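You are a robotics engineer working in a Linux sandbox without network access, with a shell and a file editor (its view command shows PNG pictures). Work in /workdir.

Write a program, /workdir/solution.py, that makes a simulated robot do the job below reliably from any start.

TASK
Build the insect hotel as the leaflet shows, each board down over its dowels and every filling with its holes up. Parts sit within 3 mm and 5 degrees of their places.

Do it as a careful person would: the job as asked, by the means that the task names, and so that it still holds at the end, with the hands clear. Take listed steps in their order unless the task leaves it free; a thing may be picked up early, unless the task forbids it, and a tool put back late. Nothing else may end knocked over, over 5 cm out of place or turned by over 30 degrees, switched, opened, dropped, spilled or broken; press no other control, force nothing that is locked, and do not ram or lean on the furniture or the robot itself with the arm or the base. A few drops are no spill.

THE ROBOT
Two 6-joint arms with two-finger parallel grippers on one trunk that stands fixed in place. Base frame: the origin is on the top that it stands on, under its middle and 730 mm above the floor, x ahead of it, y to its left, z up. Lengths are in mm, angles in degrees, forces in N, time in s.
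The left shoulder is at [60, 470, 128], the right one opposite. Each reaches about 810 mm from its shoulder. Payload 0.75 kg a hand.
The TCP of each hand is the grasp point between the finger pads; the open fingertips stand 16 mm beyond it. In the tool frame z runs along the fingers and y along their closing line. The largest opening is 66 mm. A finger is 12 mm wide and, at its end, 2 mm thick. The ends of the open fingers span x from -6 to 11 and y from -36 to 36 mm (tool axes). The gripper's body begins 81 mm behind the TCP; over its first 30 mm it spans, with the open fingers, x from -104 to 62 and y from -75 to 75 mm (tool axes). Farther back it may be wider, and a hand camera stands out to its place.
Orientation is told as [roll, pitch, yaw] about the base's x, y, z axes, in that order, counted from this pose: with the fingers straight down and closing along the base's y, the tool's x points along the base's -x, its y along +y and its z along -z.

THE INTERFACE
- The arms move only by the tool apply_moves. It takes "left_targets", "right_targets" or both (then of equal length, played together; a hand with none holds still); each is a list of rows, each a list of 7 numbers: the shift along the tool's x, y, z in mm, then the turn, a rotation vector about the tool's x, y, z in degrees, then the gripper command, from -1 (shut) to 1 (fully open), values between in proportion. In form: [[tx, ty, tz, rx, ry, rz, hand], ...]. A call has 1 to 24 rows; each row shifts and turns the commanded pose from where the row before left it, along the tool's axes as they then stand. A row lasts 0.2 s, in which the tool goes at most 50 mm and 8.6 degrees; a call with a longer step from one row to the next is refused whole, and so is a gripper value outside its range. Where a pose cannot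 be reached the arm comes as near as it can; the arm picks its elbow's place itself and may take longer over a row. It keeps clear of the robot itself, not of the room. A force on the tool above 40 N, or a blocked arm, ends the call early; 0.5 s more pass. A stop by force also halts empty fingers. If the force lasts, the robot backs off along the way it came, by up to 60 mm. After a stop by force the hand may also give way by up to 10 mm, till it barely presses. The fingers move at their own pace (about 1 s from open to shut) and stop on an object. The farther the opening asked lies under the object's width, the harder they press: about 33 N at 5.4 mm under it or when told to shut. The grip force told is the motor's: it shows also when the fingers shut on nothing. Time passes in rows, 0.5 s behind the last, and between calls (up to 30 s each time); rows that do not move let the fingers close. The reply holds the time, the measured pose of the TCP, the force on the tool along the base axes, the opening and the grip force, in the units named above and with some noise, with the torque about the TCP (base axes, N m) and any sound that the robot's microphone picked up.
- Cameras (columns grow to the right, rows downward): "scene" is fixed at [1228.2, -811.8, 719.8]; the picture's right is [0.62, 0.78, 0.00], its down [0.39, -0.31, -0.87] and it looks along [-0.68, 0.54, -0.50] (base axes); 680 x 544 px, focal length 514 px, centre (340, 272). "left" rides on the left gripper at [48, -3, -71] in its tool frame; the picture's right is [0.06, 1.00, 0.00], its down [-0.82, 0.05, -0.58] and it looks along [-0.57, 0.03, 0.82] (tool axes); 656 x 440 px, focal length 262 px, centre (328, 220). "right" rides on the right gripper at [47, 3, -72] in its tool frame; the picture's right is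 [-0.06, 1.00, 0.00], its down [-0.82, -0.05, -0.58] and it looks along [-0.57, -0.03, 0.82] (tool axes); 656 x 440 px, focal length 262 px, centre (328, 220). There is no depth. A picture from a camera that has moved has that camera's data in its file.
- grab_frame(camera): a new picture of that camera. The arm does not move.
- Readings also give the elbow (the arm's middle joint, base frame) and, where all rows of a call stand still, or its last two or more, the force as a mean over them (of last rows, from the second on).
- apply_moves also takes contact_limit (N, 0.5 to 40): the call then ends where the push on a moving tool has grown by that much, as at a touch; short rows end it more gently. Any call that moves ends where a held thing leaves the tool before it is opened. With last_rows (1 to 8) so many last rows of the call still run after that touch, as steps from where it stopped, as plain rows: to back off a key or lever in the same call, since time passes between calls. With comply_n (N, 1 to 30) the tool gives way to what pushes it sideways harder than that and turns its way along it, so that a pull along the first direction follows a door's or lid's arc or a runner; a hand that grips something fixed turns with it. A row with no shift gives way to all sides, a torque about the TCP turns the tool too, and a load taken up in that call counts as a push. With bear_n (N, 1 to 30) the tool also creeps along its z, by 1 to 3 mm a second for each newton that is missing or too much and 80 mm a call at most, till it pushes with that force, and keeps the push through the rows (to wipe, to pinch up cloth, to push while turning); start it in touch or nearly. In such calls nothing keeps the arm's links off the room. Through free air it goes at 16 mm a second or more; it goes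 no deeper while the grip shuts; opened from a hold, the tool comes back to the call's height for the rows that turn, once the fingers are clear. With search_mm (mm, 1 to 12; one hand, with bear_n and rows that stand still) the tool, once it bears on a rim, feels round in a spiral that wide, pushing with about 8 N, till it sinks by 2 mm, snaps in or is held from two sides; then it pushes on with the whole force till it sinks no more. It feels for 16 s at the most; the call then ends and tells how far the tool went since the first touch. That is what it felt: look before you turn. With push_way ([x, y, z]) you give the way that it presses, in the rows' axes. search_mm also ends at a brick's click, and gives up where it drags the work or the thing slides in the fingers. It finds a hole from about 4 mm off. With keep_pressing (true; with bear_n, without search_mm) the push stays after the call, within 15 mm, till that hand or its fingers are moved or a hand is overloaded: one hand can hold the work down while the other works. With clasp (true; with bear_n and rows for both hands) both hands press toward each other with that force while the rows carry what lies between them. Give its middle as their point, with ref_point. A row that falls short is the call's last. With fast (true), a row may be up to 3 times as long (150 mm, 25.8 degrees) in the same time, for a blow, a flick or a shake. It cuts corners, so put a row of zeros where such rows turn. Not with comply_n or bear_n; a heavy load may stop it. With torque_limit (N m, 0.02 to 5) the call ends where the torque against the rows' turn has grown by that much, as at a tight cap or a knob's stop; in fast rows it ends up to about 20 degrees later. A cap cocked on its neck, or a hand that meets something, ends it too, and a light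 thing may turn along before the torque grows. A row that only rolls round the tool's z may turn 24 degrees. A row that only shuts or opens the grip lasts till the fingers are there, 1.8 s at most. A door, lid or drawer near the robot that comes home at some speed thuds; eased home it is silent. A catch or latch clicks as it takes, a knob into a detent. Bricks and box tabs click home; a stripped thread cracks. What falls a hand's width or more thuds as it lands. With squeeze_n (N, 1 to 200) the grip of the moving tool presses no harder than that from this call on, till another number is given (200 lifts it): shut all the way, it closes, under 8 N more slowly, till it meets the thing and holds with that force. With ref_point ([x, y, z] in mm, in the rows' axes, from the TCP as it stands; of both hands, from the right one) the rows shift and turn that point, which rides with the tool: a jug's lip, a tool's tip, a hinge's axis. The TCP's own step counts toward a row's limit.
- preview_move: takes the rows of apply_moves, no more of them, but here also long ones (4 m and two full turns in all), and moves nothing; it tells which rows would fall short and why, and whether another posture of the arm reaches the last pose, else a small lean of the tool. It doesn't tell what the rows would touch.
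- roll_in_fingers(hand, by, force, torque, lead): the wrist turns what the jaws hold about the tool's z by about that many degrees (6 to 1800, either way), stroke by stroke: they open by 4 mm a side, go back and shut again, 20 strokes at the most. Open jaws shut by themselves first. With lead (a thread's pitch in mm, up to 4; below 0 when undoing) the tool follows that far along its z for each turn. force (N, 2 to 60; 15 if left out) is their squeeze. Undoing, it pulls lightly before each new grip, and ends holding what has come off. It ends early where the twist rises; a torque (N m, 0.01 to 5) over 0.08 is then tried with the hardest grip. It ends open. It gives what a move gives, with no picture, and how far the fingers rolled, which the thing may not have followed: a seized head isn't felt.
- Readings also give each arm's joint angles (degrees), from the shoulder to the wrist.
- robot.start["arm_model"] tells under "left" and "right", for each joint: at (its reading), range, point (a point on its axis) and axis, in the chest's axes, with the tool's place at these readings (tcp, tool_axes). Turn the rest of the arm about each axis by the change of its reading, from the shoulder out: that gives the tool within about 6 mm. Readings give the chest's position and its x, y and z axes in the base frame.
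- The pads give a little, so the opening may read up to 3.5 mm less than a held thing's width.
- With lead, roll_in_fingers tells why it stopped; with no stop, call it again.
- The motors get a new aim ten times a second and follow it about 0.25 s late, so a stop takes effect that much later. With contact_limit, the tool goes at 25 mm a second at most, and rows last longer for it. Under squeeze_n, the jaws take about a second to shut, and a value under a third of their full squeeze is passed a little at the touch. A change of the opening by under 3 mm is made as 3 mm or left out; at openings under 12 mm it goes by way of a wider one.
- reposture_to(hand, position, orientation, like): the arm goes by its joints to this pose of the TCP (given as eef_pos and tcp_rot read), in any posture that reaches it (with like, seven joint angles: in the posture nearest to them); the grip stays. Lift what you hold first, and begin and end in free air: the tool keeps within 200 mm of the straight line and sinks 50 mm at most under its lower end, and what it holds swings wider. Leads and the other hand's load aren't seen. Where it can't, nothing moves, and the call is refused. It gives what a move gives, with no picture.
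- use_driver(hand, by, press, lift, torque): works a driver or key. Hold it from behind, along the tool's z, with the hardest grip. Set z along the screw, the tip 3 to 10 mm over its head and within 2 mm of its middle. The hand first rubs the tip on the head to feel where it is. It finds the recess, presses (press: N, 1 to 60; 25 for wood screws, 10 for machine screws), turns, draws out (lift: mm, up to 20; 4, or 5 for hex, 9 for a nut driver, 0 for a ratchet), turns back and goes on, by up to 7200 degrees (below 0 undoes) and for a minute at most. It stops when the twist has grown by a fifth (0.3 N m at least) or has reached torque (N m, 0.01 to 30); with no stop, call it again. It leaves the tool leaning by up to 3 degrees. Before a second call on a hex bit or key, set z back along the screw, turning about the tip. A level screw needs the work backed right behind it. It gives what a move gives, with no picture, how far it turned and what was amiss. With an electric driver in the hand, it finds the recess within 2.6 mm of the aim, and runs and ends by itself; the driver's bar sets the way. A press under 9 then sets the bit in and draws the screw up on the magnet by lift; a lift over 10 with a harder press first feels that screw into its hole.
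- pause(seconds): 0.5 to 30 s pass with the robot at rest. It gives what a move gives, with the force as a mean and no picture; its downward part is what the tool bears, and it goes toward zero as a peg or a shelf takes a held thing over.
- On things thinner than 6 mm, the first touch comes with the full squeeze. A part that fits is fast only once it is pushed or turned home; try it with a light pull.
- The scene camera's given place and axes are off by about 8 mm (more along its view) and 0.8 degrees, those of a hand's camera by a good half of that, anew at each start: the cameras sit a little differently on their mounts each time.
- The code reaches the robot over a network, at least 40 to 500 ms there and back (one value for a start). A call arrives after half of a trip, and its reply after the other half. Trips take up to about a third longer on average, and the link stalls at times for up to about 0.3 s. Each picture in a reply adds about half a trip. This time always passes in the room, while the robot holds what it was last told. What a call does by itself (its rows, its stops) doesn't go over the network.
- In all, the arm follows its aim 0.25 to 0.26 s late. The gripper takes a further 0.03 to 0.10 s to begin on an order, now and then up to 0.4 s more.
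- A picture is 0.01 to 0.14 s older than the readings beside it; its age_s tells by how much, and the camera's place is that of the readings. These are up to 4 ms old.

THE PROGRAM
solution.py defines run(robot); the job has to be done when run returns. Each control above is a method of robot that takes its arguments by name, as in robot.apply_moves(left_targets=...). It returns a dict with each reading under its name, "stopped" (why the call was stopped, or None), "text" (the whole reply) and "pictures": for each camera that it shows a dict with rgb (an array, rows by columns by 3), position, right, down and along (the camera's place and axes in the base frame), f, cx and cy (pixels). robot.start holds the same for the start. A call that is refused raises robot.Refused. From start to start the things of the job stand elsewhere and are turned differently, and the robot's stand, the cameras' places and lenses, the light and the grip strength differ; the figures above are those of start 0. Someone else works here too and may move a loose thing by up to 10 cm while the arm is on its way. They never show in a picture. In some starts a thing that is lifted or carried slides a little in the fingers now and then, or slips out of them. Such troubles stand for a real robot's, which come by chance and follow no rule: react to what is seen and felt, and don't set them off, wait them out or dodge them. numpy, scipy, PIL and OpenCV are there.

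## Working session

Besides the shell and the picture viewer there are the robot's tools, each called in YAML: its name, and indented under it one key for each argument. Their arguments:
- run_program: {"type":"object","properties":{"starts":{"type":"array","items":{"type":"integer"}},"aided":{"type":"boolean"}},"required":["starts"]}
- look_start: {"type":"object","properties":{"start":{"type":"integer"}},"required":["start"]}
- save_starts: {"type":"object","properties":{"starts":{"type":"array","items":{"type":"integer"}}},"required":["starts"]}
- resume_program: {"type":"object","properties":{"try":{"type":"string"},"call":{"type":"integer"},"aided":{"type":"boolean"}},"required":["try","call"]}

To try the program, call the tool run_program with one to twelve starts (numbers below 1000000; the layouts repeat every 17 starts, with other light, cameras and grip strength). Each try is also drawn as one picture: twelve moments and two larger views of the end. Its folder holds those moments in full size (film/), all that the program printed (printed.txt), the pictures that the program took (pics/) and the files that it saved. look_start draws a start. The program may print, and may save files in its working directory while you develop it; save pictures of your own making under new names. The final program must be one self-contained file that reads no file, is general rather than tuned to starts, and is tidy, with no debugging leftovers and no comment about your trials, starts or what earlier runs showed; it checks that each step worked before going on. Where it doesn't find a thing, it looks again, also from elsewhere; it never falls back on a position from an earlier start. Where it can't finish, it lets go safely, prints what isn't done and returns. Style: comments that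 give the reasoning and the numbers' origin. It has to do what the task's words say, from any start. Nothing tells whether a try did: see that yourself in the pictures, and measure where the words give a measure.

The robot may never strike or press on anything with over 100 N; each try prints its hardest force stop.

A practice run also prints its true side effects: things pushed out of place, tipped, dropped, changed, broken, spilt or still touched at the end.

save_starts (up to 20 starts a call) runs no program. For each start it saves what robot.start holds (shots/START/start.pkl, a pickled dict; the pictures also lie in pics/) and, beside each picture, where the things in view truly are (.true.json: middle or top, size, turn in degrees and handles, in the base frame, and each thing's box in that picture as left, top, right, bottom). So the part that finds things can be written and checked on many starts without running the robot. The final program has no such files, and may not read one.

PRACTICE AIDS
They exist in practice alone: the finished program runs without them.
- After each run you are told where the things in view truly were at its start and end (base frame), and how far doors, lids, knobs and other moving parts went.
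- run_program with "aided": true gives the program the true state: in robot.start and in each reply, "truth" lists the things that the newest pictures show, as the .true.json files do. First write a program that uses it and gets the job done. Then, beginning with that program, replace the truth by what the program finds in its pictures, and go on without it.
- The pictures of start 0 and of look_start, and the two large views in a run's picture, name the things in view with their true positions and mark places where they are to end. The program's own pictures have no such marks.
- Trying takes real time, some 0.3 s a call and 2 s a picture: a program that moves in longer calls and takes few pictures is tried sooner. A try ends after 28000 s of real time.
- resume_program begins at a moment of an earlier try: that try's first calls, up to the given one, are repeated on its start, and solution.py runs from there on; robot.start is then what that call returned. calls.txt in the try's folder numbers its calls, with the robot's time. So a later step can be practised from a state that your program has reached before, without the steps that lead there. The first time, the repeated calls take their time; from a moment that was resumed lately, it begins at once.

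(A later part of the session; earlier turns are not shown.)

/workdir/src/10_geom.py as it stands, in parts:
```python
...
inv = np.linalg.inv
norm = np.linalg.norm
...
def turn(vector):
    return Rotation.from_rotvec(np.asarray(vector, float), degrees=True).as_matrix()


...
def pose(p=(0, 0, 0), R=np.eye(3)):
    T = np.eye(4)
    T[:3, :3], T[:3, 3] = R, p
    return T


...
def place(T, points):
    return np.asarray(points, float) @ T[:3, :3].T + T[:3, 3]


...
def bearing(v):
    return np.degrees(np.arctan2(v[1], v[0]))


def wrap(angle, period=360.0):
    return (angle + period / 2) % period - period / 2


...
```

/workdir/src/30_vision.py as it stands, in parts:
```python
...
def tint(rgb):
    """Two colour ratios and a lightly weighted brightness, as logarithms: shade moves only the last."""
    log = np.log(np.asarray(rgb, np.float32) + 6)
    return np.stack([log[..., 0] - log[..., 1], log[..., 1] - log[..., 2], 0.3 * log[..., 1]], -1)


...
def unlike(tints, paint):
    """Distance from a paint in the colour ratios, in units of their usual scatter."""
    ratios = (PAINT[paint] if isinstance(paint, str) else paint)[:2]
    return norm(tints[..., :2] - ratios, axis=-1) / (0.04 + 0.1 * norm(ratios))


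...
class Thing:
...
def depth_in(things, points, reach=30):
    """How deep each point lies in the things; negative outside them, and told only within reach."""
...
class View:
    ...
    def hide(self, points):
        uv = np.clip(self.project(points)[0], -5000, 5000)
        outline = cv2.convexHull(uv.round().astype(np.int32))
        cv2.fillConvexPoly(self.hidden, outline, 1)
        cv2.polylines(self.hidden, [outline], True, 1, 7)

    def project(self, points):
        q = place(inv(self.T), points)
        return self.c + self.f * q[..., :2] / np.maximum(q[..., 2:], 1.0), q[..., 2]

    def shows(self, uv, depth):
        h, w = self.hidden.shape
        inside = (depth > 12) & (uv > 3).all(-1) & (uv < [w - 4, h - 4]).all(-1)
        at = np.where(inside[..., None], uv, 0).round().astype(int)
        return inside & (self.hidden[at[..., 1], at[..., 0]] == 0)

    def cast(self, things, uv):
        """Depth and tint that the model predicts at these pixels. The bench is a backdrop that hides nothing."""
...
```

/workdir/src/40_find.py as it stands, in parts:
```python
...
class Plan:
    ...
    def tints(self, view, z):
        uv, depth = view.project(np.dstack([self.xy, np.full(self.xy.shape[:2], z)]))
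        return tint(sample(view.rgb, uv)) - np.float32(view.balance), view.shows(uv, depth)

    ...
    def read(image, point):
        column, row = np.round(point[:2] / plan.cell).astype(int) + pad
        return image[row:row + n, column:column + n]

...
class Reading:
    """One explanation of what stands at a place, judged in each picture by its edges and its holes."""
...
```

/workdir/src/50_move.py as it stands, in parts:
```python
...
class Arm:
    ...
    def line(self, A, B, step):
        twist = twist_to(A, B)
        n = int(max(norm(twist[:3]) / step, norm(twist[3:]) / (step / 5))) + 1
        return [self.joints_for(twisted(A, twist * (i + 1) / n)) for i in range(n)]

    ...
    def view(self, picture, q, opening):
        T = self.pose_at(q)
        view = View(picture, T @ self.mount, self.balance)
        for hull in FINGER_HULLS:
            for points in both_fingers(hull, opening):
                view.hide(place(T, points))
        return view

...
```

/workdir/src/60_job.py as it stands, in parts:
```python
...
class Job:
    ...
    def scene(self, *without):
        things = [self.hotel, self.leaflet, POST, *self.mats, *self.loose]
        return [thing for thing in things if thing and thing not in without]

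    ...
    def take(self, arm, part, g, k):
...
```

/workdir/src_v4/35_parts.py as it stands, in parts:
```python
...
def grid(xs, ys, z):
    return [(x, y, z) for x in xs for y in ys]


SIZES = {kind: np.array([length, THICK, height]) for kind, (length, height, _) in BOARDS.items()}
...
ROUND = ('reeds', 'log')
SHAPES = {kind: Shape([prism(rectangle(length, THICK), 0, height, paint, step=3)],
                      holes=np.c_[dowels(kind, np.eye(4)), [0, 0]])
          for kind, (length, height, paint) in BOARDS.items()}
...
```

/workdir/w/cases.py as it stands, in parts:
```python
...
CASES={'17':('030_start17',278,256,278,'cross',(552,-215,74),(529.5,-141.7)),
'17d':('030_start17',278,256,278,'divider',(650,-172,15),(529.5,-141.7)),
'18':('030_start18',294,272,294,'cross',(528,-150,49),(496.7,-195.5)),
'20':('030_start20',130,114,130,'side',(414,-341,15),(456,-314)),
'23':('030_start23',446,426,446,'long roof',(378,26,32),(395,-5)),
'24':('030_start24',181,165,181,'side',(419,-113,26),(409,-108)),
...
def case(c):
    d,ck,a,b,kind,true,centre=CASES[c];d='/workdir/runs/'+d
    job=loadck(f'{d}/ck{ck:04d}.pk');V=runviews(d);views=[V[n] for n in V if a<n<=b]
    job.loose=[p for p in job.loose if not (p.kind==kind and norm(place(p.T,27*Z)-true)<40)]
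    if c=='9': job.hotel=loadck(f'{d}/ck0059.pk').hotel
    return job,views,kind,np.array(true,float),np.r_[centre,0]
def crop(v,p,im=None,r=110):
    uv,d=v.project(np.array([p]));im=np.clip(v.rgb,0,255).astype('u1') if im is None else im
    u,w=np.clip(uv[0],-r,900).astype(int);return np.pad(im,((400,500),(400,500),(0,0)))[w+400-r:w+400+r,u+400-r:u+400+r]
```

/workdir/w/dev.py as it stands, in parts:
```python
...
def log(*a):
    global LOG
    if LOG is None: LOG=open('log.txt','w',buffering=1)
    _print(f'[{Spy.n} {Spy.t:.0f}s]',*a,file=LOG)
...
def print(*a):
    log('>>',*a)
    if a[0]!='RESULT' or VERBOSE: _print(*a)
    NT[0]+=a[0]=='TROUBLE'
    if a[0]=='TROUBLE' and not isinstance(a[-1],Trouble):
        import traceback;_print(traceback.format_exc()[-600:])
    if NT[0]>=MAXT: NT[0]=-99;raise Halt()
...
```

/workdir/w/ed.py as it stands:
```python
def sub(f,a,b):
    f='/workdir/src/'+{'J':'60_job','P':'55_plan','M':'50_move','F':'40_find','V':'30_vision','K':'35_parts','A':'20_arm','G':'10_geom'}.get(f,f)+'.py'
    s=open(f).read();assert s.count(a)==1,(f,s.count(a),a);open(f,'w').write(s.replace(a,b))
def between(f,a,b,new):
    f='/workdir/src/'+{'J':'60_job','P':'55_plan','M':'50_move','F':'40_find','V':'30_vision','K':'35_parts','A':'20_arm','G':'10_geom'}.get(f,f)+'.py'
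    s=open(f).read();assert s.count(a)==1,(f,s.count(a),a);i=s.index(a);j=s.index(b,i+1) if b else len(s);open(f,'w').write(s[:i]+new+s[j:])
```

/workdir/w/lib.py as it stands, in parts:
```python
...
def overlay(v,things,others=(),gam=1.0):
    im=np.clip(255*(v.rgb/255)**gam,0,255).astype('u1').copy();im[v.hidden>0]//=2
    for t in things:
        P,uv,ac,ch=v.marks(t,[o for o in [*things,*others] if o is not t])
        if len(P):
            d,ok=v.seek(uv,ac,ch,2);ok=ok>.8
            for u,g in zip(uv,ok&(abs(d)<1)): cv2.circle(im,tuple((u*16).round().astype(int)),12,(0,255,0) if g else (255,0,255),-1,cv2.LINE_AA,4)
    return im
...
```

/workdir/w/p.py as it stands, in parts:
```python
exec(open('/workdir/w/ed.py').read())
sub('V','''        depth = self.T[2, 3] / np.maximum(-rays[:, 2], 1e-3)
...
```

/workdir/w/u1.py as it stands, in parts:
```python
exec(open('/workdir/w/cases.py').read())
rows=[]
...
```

View /workdir/w/v.png

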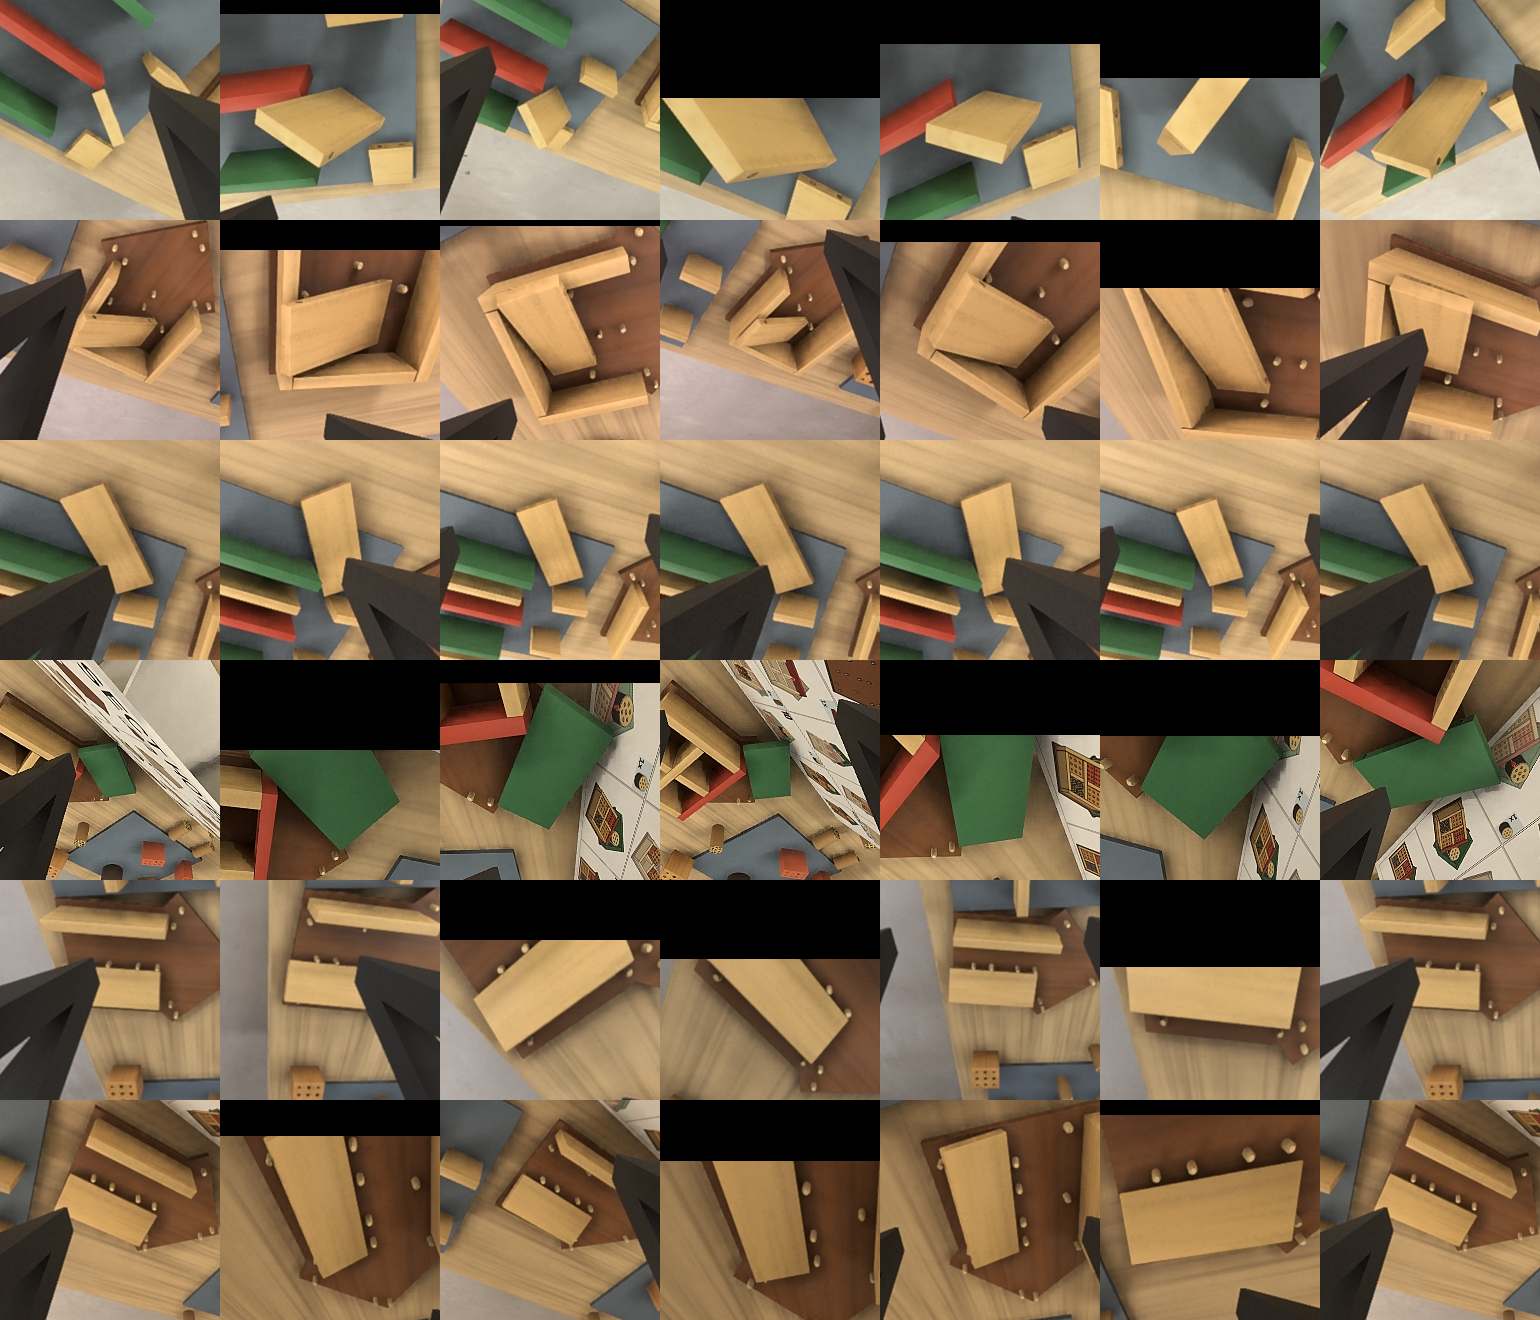

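```bash
cd /workdir; export OMP_NUM_THREADS=1 OPENBLAS_NUM_THREADS=1; cat > src/45_sift.py <<'E'


# ---------------------------------------------------------------------------------------------
# Finding a part that has fallen and may lean any way: many poses are tried at random against
# what the known things leave unexplained in the pictures, and the best ones are bred on.
# ---------------------------------------------------------------------------------------------

class Clues:
    """Maps of a view: how far the nearest unexplained edge of each direction is, and what the known things hide."""

    WAYS = 12

    def __init__(self, view, known):
        self.view = view
        h, w = view.hidden.shape
        depth, colour = view.cast(known, np.mgrid[:h:2, :w:2][::-1].reshape(2, -1).T + 0.5)
        self.depth, self.expected = (cv2.resize(np.float32(a).reshape(h // 2, w // 2, -1), (w, h), interpolation=cv2.INTER_NEAREST)
                                     for a in (depth, colour))
        self.depth[view.hidden > 0] = 0
        self.depth[[0, -1]] = self.depth[:, [0, -1]] = 0
        light = 100 * np.log(cv2.GaussianBlur(view.rgb, (0, 0), 1) + 10)
        dx, dy = (cv2.Sobel(light, cv2.CV_32F, *d) for d in ((1, 0), (0, 1)))
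        # The thresholds are steps of about 4 and 7 % in any colour.
        rows, columns = np.nonzero(cv2.Canny(np.int16(10 * dx), np.int16(10 * dy), 100, 170, L2gradient=True))
        slope = (dx + 1j * dy)[rows, columns]
        ways = np.angle((slope**2).sum(1)) / (2 * np.pi) * self.WAYS
        marks = [view.marks(thing, [other for other in known if other is not thing], True) for thing in known]
        uv, across = (np.concatenate([mark[k] for mark in marks]) for k in (1, 2))
        self.far = np.empty((self.WAYS, h, w), np.float32)
        for k, far in enumerate(self.far):
            blank = np.ones((h, w), np.uint8)
            blank[tuple(np.compress(abs(wrap(ways - k, self.WAYS)) < 1, [rows, columns], 1))] = 0
            far[:] = cv2.distanceTransform(blank, cv2.DIST_L2, 3)
            old = np.zeros((h, w), np.uint8)
            for point, normal in zip(*(a[abs(wrap(bearing(across.T) - 15 * k, 180)) < 15] for a in (uv, across))):
                cv2.line(old, *(np.int32(point + side * normal[::-1] * [1, -1]) for side in (-4, 4)), 1, 5)
            # An edge that a known thing explains counts as neither for nor against.
            far[old > 0] = -1
        self.tints = tint(cv2.blur(view.rgb, (3, 3))) - np.float32(view.balance)

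    def paint(self, solid):
        """Sets the map of how much better the colours of this solid explain each pixel than those expected."""
        own = np.min([unlike(self.tints, paint) for paint in np.unique(solid.tints, axis=0)], 0)
        known = norm(self.tints[..., :2] - self.expected[..., :2], axis=2) / (0.04 + 0.1 * norm(self.expected[..., :2], axis=2))
        self.colour = np.clip(known - 1.2, 0, 1) * np.clip(2.5 - own, 0, 1) - np.clip(own - 2, 0, 1)

    def judge(self, R, t, edges, inner, slack):
        """The sum of the evidence for many poses of a solid, given as points of its edges and its inside."""
        back = inv(self.view.T).astype(np.float32)
        R, t = back[:3, :3] @ R, place(back, t).astype(np.float32)
        x, y, z = np.moveaxis(R @ np.r_[edges[:, 0], inner].T + t[..., None], 1, 0)
        z, (h, w), n = np.maximum(z, 1), self.depth.shape, len(edges)
        x, y = x / z, y / z
        at = (np.clip(self.view.f * y + self.view.c[1] + 0.5, 0, h - 1).astype(np.int32) * w
              + np.clip(self.view.f * x + self.view.c[0] + 0.5, 0, w - 1).astype(np.int32))
        free = self.depth.take(at) > z - 3
        eye = -(t[:, None] @ R)[:, 0]
        first, second = (eye @ edges[:, k].T > (edges[:, 0] * edges[:, k]).sum(1) for k in (2, 3))
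        shown = free[:, :n] & ((first ^ second) | first & ((edges[:, 2] * edges[:, 3]).sum(1) < 0.6))
        dx, dy, dz = np.moveaxis(R @ edges[:, 1].T, 1, 0)
        way = np.arctan2(x[:, :n] * dz - dx, dy - y[:, :n] * dz) * (self.WAYS / np.pi) + 2 * self.WAYS + 0.5
        far = self.far.take(way.astype(np.int32) % self.WAYS * (h * w) + at[:, :n])
        rim = np.where(far < 0, 0.2, np.maximum(1 - 1.5 * far / slack, -0.5))
        return (rim * shown).sum(1) / n + 0.4 * (self.colour.take(at[:, n:]) * free[:, n:]).mean(1)


def sift(clues, kind, known, centre, span):
    """A few poses near the centre that the clues speak for, best first."""
    solid, random = SHAPES[kind].solids[0], np.random.default_rng(0)
    edges = np.float32(solid.edges - np.outer([1, 0, 0, 0], solid.centre))
    corners = solid.points - solid.centre
    for clue in clues:
        clue.paint(solid)

    def scores(R, t, marks, slack):
        some = edges[random.permutation(len(edges))[:marks]] if kind in ROUND else edges[np.linspace(0, len(edges) - 1, marks).astype(int)]
        inner = np.float32(0.75 * some[::marks // 8, 0])
        total = np.concatenate([sum(clue.judge(np.float32(R[k:k + 5000]), t[k:k + 5000], some, inner, slack) for clue in clues)
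                                for k in range(0, len(R), 5000)])
        # It rests on something no higher than the hotel.
        low = (R[:, 2] @ corners.T).min(1) + t[:, 2]
        return total - 0.1 * np.maximum(np.maximum(-6 - low, low - 85), 0)

    t = np.array(grid(*(np.arange(-span, span, 8) + c for c in centre[:2]), 0))
    t = np.concatenate([t + z * Z for z in range(6, 120, 8)])
    # Its middle has to show its colour, or to be hidden.
    hull = sum(clue.judge(np.float32([np.eye(3)] * len(t)), t, edges[:1] * 0, np.zeros((1, 3), np.float32), 1) for clue in clues)
    weights = np.exp(np.clip(4 * hull, -9, 3)) * (depth_in(known, t) < 0)
    t = t[random.choice(len(t), 150000, p=weights / weights.sum())]
    R = Rotation.random(len(t), random).as_matrix()
    worth = scores(R, t, 32, 14)
    for keep, slack in zip(np.geomspace(6000, 100, 12).astype(int), np.geomspace(14, 3, 12)):
        best = np.argsort(-worth)[:keep]
        R, t = np.repeat(R[best], 8, 0), np.repeat(t[best], 8, 0)
        steps = random.normal(size=(len(t), 6)) * 0.45 * slack * (np.arange(len(t)) % 8 > 0)[:, None] * random.random((len(t), 1))
        R, t = R @ turn(steps[:, 3:] * 2 * [1.6, 1, 1]), t + steps[:, :3]
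        worth = scores(R, t, 48, slack).reshape(-1, 8)
        best = 8 * np.arange(len(worth)) + worth.argmax(1)
        R, t, worth = R[best], t[best], worth.max(1)
    found = []
    for k in np.argsort(-worth):
        T = pose(t[k] - R[k] @ solid.centre, R[k])
        if len(found) < 5 and all(KDTree(place(other, solid.points)).query(place(T, solid.points))[0].max() > 8 for other in found):
            found.append(T)
            WORTH.append(worth[k])
    return found
WORTH=[]
E
cat > w/d1.py <<'E'
exec(open('/workdir/w/cases.py').read())
rows=[]
for c in sys.argv[1:] or CASES:
    job,views,kind,true,centre=case(c);known=job.scene()
    t0=time.time();clues=[Clues(v,known) for v in views];t1=time.time();WORTH.clear()
    F=sift(clues,kind,known,centre,160);print(c,kind,round(t1-t0),round(time.time()-t1))
    for T,w in zip(F,WORTH):
        r=Reading(kind,T,views,known);print('   ',round(w,2),place(T,SIZES[kind][2]/2*Z)-true,place(r.thing.T,SIZES[kind][2]/2*Z)-true,round(np.degrees(np.arccos(r.thing.T[2,2]))),r.count,round(r.share,2),r.whole,r.holes)
    vs=[(v,k) for v,k in zip(views,clues) if v.shows(*v.project(true[None]))[0]]
    def ed(v,k):
        im=np.clip(v.rgb,0,255).astype('u1').copy();im[(k.far<0).any(0)]//=2;im[(k.far==0).any(0)]=(0,0,255);return im
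    rows.append(np.hstack([crop(v,true,overlay(v,[Thing(SHAPES[kind],F[0])],known)) for v,k in (vs*7)[1:3]]+[crop(v,true,ed(v,k)) for v,k in (vs*7)[1:3]]))
rows+=[rows[0]*0]*(len(rows)%2)
cv2.imwrite('w/v.png',np.vstack([np.hstack(rows[i:i+2]) for i in range(0,len(rows),2)])[...,::-1])
E
python3 w/d1.py
```

```text
Traceback (most recent call last):
  File "/workdir/w/d1.py", line 5, in <module>
    t0=time.time();clues=[Clues(v,known) for v in views];t1=time.time();WORTH.clear()
                          ~~~~~^^^^^^^^^
  File "/workdir/src/45_sift.py", line 16, in __init__
    depth, colour = view.cast(known, np.mgrid[:h:2, :w:2][::-1].reshape(2, -1).T + 0.5)
                    ~~~~~~~~~^^^^^^^^^^^^^^^^^^^^^^^^^^^^^^^^^^^^^^^^^^^^^^^^^^^^^^^^^^
  File "/workdir/src/30_vision.py", line 137, in cast
    colour = np.where(sample(self.pale, uv)[:, None] > 0.5, PAINT['card'], PAINT['bench'])
                      ~~~~~~^^^^^^^^^^^^^^^
  File "/workdir/src/30_vision.py", line 100, in sample
    found = cv2.remap(image, grid, None, cv2.INTER_LINEAR, borderMode=cv2.BORDER_REPLICATE)
cv2.error: OpenCV(4.12.0) /io/opencv/modules/imgproc/src/imgwarp.cpp:1713: error: (-215:Assertion failed) dst.cols < SHRT_MAX && dst.rows < SHRT_MAX && src.cols < SHRT_MAX && src.rows < SHRT_MAX in function 'remap'
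```

View /workdir/w/v.png

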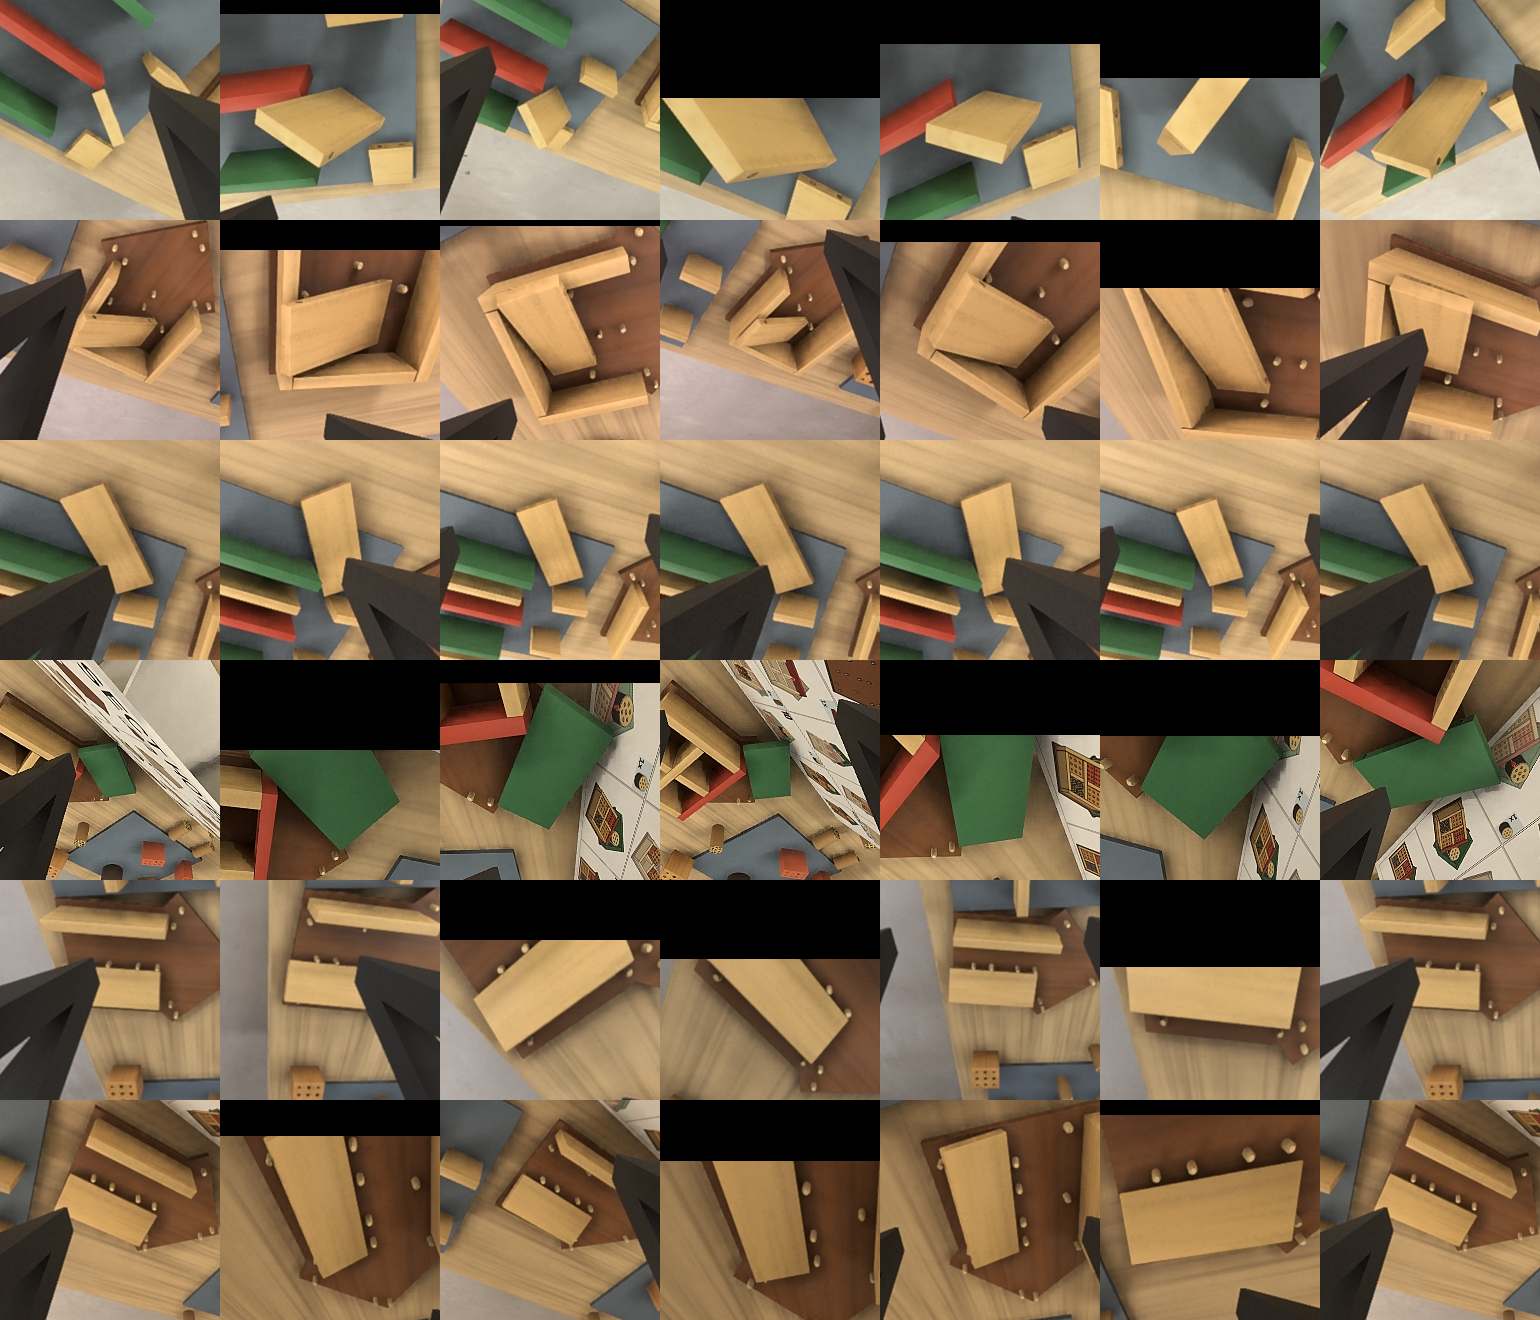

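```bash
cd /workdir; export OMP_NUM_THREADS=1 OPENBLAS_NUM_THREADS=1; python3 - <<'E'
exec(open('/workdir/w/ed.py').read())
sub('45_sift',"np.mgrid[:h:2, :w:2][::-1].reshape(2, -1).T + 0.5)","np.mgrid[:h:4, :w:4][::-1].reshape(2, -1).T + 1.5)")
sub('45_sift',"""        self.depth, self.expected = (cv2.resize(np.float32(a).reshape(h // 2, w // 2, -1), (w, h), interpolation=cv2.INTER_NEAREST)
                                     for a in (depth, colour))
""","""        cells = np.arange(h)[:, None] // 4 * math.ceil(w / 4) + np.arange(w) // 4
        self.depth, self.expected = np.float32(depth[cells]), np.float32(colour[cells])
""")
E
python3 w/d1.py
```

```text
17 cross 1 4
    2.95 [ 6.75 -0.4   0.99] [ 6.46 -1.2   0.57] 116 987 0.78 True 20
    2.7 [ 11.79   4.63 -14.74] [10.29  2.   -9.35] 116 932 0.54 True -6
    2.33 [10.48  2.13 -7.71] [ 8.05 -0.33 -2.98] 116 981 0.72 True 7
    2.19 [ 2.78 -3.82  9.56] [ 6.47 -1.27  0.69] 116 987 0.78 True 30
    1.89 [ 4.89 -6.19  8.29] [ 6.82 -3.07  2.38] 117 1006 0.5 True -12
17d divider 1 4
    5.25 [ 3.76 -1.43  3.31] [ 5.6  -0.92  0.48] 90 770 0.86 True 0
    4.67 [ 3.83 -0.03  3.64] [ 6.98 -0.2  -1.3 ] 91 585 0.69 True 0
    4.59 [ 1.06 -1.83  7.51] [ 6.36 -0.94 -0.54] 84 660 0.71 True 0
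    4.42 [ 1.52 -0.31  6.46] [ 5.6  -0.88  0.5 ] 91 745 0.87 True 75
    4.39 [ 4.87 -0.64  0.8 ] [ 6.5  -0.86 -0.79] 84 657 0.72 True 0
18 cross 1 4
    4.22 [-1.9   6.08 -2.46] [-2.55  5.36 -0.34] 90 1186 0.8 True 30
    3.46 [-5.13  5.84  3.1 ] [-2.5   5.32 -0.36] 91 1189 0.79 True 30
    3.41 [-2.67 10.35 -2.88] [-2.54  5.43 -0.43] 90 1189 0.79 True 30
    3.39 [ 0.59  7.18 -7.75] [-2.41  5.36 -0.56] 91 1189 0.79 True 30
    3.31 [-4.09 -1.82  6.41] [-3.14  0.34  3.02] 90 1169 0.69 True -12
20 side 1 3
    2.58 [-8.69  0.48  3.68] [-8.78  0.19  0.32] 90 626 0.88 True 0
    2.36 [-8.1   0.2   1.05] [-8.78  0.19  0.32] 89 619 0.88 True 0
    2.36 [-8.39  1.06  4.99] [-8.77  0.21  0.27] 90 640 0.88 True 0
    2.22 [-8.6   0.63  4.34] [-8.8   0.17  0.38] 91 610 0.87 True 0
    2.19 [-8.89  1.18  7.78] [-8.77  0.21  0.3 ] 90 639 0.88 True 0
23 long roof 1 3
    5.93 [ 3.84  1.96 -0.07] [ 4.26  2.87 -1.55] 90 1242 0.93 True 0
    5.33 [ 5.02  4.09 -2.23] [ 4.26  2.87 -1.56] 90 1242 0.93 True 10
    5.25 [ 4.79  4.9  -6.15] [ 4.27  2.87 -1.57] 90 1242 0.93 True 0
    5.15 [6.15 6.09 0.8 ] [ 4.27  2.87 -1.55] 90 1242 0.93 True 10
    5.11 [2.61 0.42 4.21] [ 4.26  2.86 -1.55] 90 1242 0.93 True 10
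24 side 1 3
    3.63 [-7.37 -1.64 -0.02] [-7.12 -2.49 -1.16] 74 727 0.87 True 0
    3.46 [-9.36 -3.26  6.09] [-7.15 -2.48 -1.11] 106 714 0.87 True 0
    3.35 [-8.01 -5.07  6.77] [-7.09 -2.69 -0.91] 106 735 0.87 True 0
    3.27 [-9.51  0.42  0.61] [-7.17 -2.44 -1.18] 106 713 0.87 True 0
    3.25 [-4.11 -1.57 -7.69] [-7.16 -2.45 -1.22] 106 716 0.87 True 0
25 side 1 4
    4.69 [ 0.6   2.71 -0.05] [ 0.8   3.15 -0.29] 78 1169 0.83 True 0
    4.26 [1.51 1.4  0.96] [ 0.81  3.09 -0.22] 102 1169 0.82 True 60
    4.17 [0.   2.09 2.05] [ 0.74  3.15 -0.2 ] 78 1170 0.83 True 0
    4.05 [ 2.26  2.48 -6.03] [ 0.91  3.32 -5.09] 94 1000 0.7 True 0
    4.03 [-0.14  2.42  4.7 ] [ 0.77  3.11 -0.2 ] 102 1169 0.82 True 60
27 side 1 4
    4.6 [ 2.69 -3.67  3.38] [ 4.01 -3.42 -0.3 ] 110 1027 0.89 True 0
    4.58 [ 4.62 -3.89 -2.19] [ 4.04 -3.42 -0.37] 109 1028 0.89 True 0
    4.14 [3.45 0.5  1.98] [ 4.03 -3.42 -0.35] 71 1028 0.89 True 0
    4.13 [ 2.72 -2.98  5.8 ] [ 4.01 -3.41 -0.31] 71 1028 0.89 True 0
    4.06 [ 3.22 -2.58  0.79] [ 4.04 -3.4  -0.37] 71 1019 0.89 True 0
9 side 1 3
    1.49 [126.27  84.79  18.25] [122.96  78.28  21.65] 126 659 0.21 True -5
    1.44 [128.94  84.63  14.65] [131.32  81.93   9.22] 142 638 0.23 True -24
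    1.43 [126.99 107.06  14.81] [122.9  110.87  17.37] 117 621 0.16 True -24
    1.41 [122.66  78.72  17.75] [123.88  79.    12.41] 133 665 0.42 True -8
    1.41 [125.29  92.3   21.52] [122.86  87.01  23.37] 118 681 0.23 True -5
```

```bash
cd /workdir; ls; wc -l src/*.py
```

```text
__pycache__
pics
runs
shots
solution.py
src
src_v1
src_v2
src_v3
src_v4
start0
w
    95 src/10_geom.py
    59 src/20_arm.py
   273 src/30_vision.py
   167 src/35_parts.py
   384 src/40_find.py
   107 src/45_sift.py
   271 src/50_move.py
   226 src/55_plan.py
   825 src/60_job.py
  2407 total
```

```bash
cd /workdir; cat src/10_geom.py src/20_arm.py
```

```text
import functools
import itertools
import math
from collections import Counter

import cv2
import numpy as np
from scipy.optimize import least_squares
from scipy.sparse import csr_matrix
from scipy.sparse.csgraph import dijkstra
from scipy.spatial import ConvexHull, KDTree
from scipy.spatial.transform import Rotation

# ---------------------------------------------------------------------------------------------
# Poses are 4 x 4 matrices; lengths are in mm and angles in degrees.
# ---------------------------------------------------------------------------------------------

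X, Y, Z = np.eye(3)
inv = np.linalg.inv
norm = np.linalg.norm


class Trouble(Exception):
    """A step did not work."""


def rot(axes, angles):
    """Turns about these axes, each taken as the turns before have left it."""
    R = np.eye(3)
    for axis, angle in zip(axes.upper(), np.atleast_1d(angles)):
        c, s = math.cos(math.radians(angle)), math.sin(math.radians(angle))
        R = R @ {'X': ((1, 0, 0), (0, c, -s), (0, s, c)), 'Y': ((c, 0, s), (0, 1, 0), (-s, 0, c)),
                 'Z': ((c, -s, 0), (s, c, 0), (0, 0, 1))}[axis]
    return R


def turn(vector):
    return Rotation.from_rotvec(np.asarray(vector, float), degrees=True).as_matrix()


def turn_of(R):
    return Rotation.from_matrix(R[:3, :3]).as_rotvec(degrees=True)


def pose(p=(0, 0, 0), R=np.eye(3)):
    T = np.eye(4)
    T[:3, :3], T[:3, 3] = R, p
    return T


def flat(x, y, yaw, z=0.0):
    return pose((x, y, z), rot('z', yaw))


def place(T, points):
    return np.asarray(points, float) @ T[:3, :3].T + T[:3, 3]


def shifted(T, step):
    return pose(step) @ T


def twisted(T, twist, about=None):
    """T shifted by twist[:3] and turned by twist[3:] about a point, all in base axes."""
    about = T[:3, 3] if about is None else about
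    R = turn(twist[3:])
    return pose(about + twist[:3] + R @ (T[:3, 3] - about), R @ T[:3, :3])


def twist_to(A, B):
    return np.r_[B[:3, 3] - A[:3, 3], turn_of(B[:3, :3] @ A[:3, :3].T)]


def bearing(v):
    return np.degrees(np.arctan2(v[1], v[0]))


def wrap(angle, period=360.0):
    return (angle + period / 2) % period - period / 2


def unit(v):
    v = np.asarray(v, float)
    return v / np.maximum(norm(v, axis=-1, keepdims=True), 1e-9)


def nudged(T, twist):
    """T moved by a twist in its own axes."""
    return T @ pose(twist[:3], turn(twist[3:]))


def offset(A, B):
    """The twist in A's axes that takes A to B."""
    move = inv(A) @ B
    return np.r_[move[:3, 3], turn_of(move)]


# ---------------------------------------------------------------------------------------------
# The arms' geometry
# ---------------------------------------------------------------------------------------------

SHOULDER = {'left': np.array([60.0, 470, 128]), 'right': np.array([60.0, -470, 128])}
# Link lengths, as in robot.start["arm_model"]; the upper arm is cranked by 60 mm.
UPPER, FORE, HAND = np.hypot(300, 60), 300.0, 199.8
CRANK = np.degrees(np.arctan2(60, 300))
# Joint ranges, less a margin; elbow and wrist also keep away from being stretched straight.
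LOWEST = np.array([-150, -85, 27, -150, 14, -165])
HIGHEST = np.array([150, 66, 160, 150, 120, 165])
DOWN = np.diag([-1.0, 1, -1])
MOUNT = {'left': pose((47.4, -2.7, -71.1), rot('ZXZ', (-93.45, 35.06, 180))),
         'right': pose((47.7, 2.8, -72.2), rot('ZXZ', (-86.55, 35.06, 180)))}
WIDE = 66.0
TIP = np.array([3.4, 0, 16.7])      # the middle between the fingertips, in the tool's frame


def limb(side, q):
    """Elbow, wrist and tool pose at these joint angles."""
    R = rot('ZY', (q[0], q[1] + CRANK))
    elbow = SHOULDER[side] + UPPER * R[:, 2]
    R = rot('ZY', (q[0], q[1] + q[2]))
    wrist = elbow + FORE * R[:, 2]
    R = R @ rot('ZYZ', q[3:])
    return elbow, wrist, pose(wrist + HAND * R[:, 2], R)


def outreach(q):
    """How far the wrist is from the waist's axis; near that axis the waist would have to spin round."""
    return UPPER * np.sin(np.radians(q[..., 1] + CRANK)) + FORE * np.sin(np.radians(q[..., 1] + q[..., 2]))


def joints(side, T):
    """Joint angles for one or many tool poses, elbow up; a pose out of reach gives the stretched arm."""
    x, y, z = np.moveaxis(T[..., :3, 3] - HAND * T[..., :3, 2] - SHOULDER[side], -1, 0)
    d = np.clip(np.sqrt(x * x + y * y + z * z), 50, UPPER + FORE - 0.1)
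    waist, drop = np.arctan2(y, x), np.arctan2(np.hypot(x, y), z)
    upper = drop - np.arccos((UPPER**2 + d * d - FORE**2) / (2 * UPPER * d))
    fore = drop + np.arccos((FORE**2 + d * d - UPPER**2) / (2 * FORE * d))
    # The rows of the tool's rotation, taken into the forearm's frame.
    a, b, c = np.moveaxis(T[..., :3, :3], (-2, -1), (0, 1))
    a, b = np.cos(waist) * a + np.sin(waist) * b, np.cos(waist) * b - np.sin(waist) * a
    a, c = np.cos(fore) * a - np.sin(fore) * c, np.sin(fore) * a + np.cos(fore) * c
    q = [waist, upper, fore - upper, np.arctan2(b[2], a[2]), np.arctan2(np.hypot(a[2], b[2]), c[2]), np.arctan2(c[1], -c[0])]
    return np.degrees(np.stack(q, -1)) + CRANK * np.array([0, -1, 1, 0, 0, 0])


def tool(tip, heading, tilt=0.0, roll=0.0):
    """The tool pose with its fingertips at tip, closing across the heading and leaning to it by tilt."""
    R = rot('ZXY', (heading, roll, 180 - tilt))
    return pose(tip - R @ TIP, R)


def camera_pose(picture):
    axes = np.array([picture['right'], picture['down'], picture['along']], float).T
    return pose(picture['position'], Rotation.from_matrix(axes).as_matrix())
```

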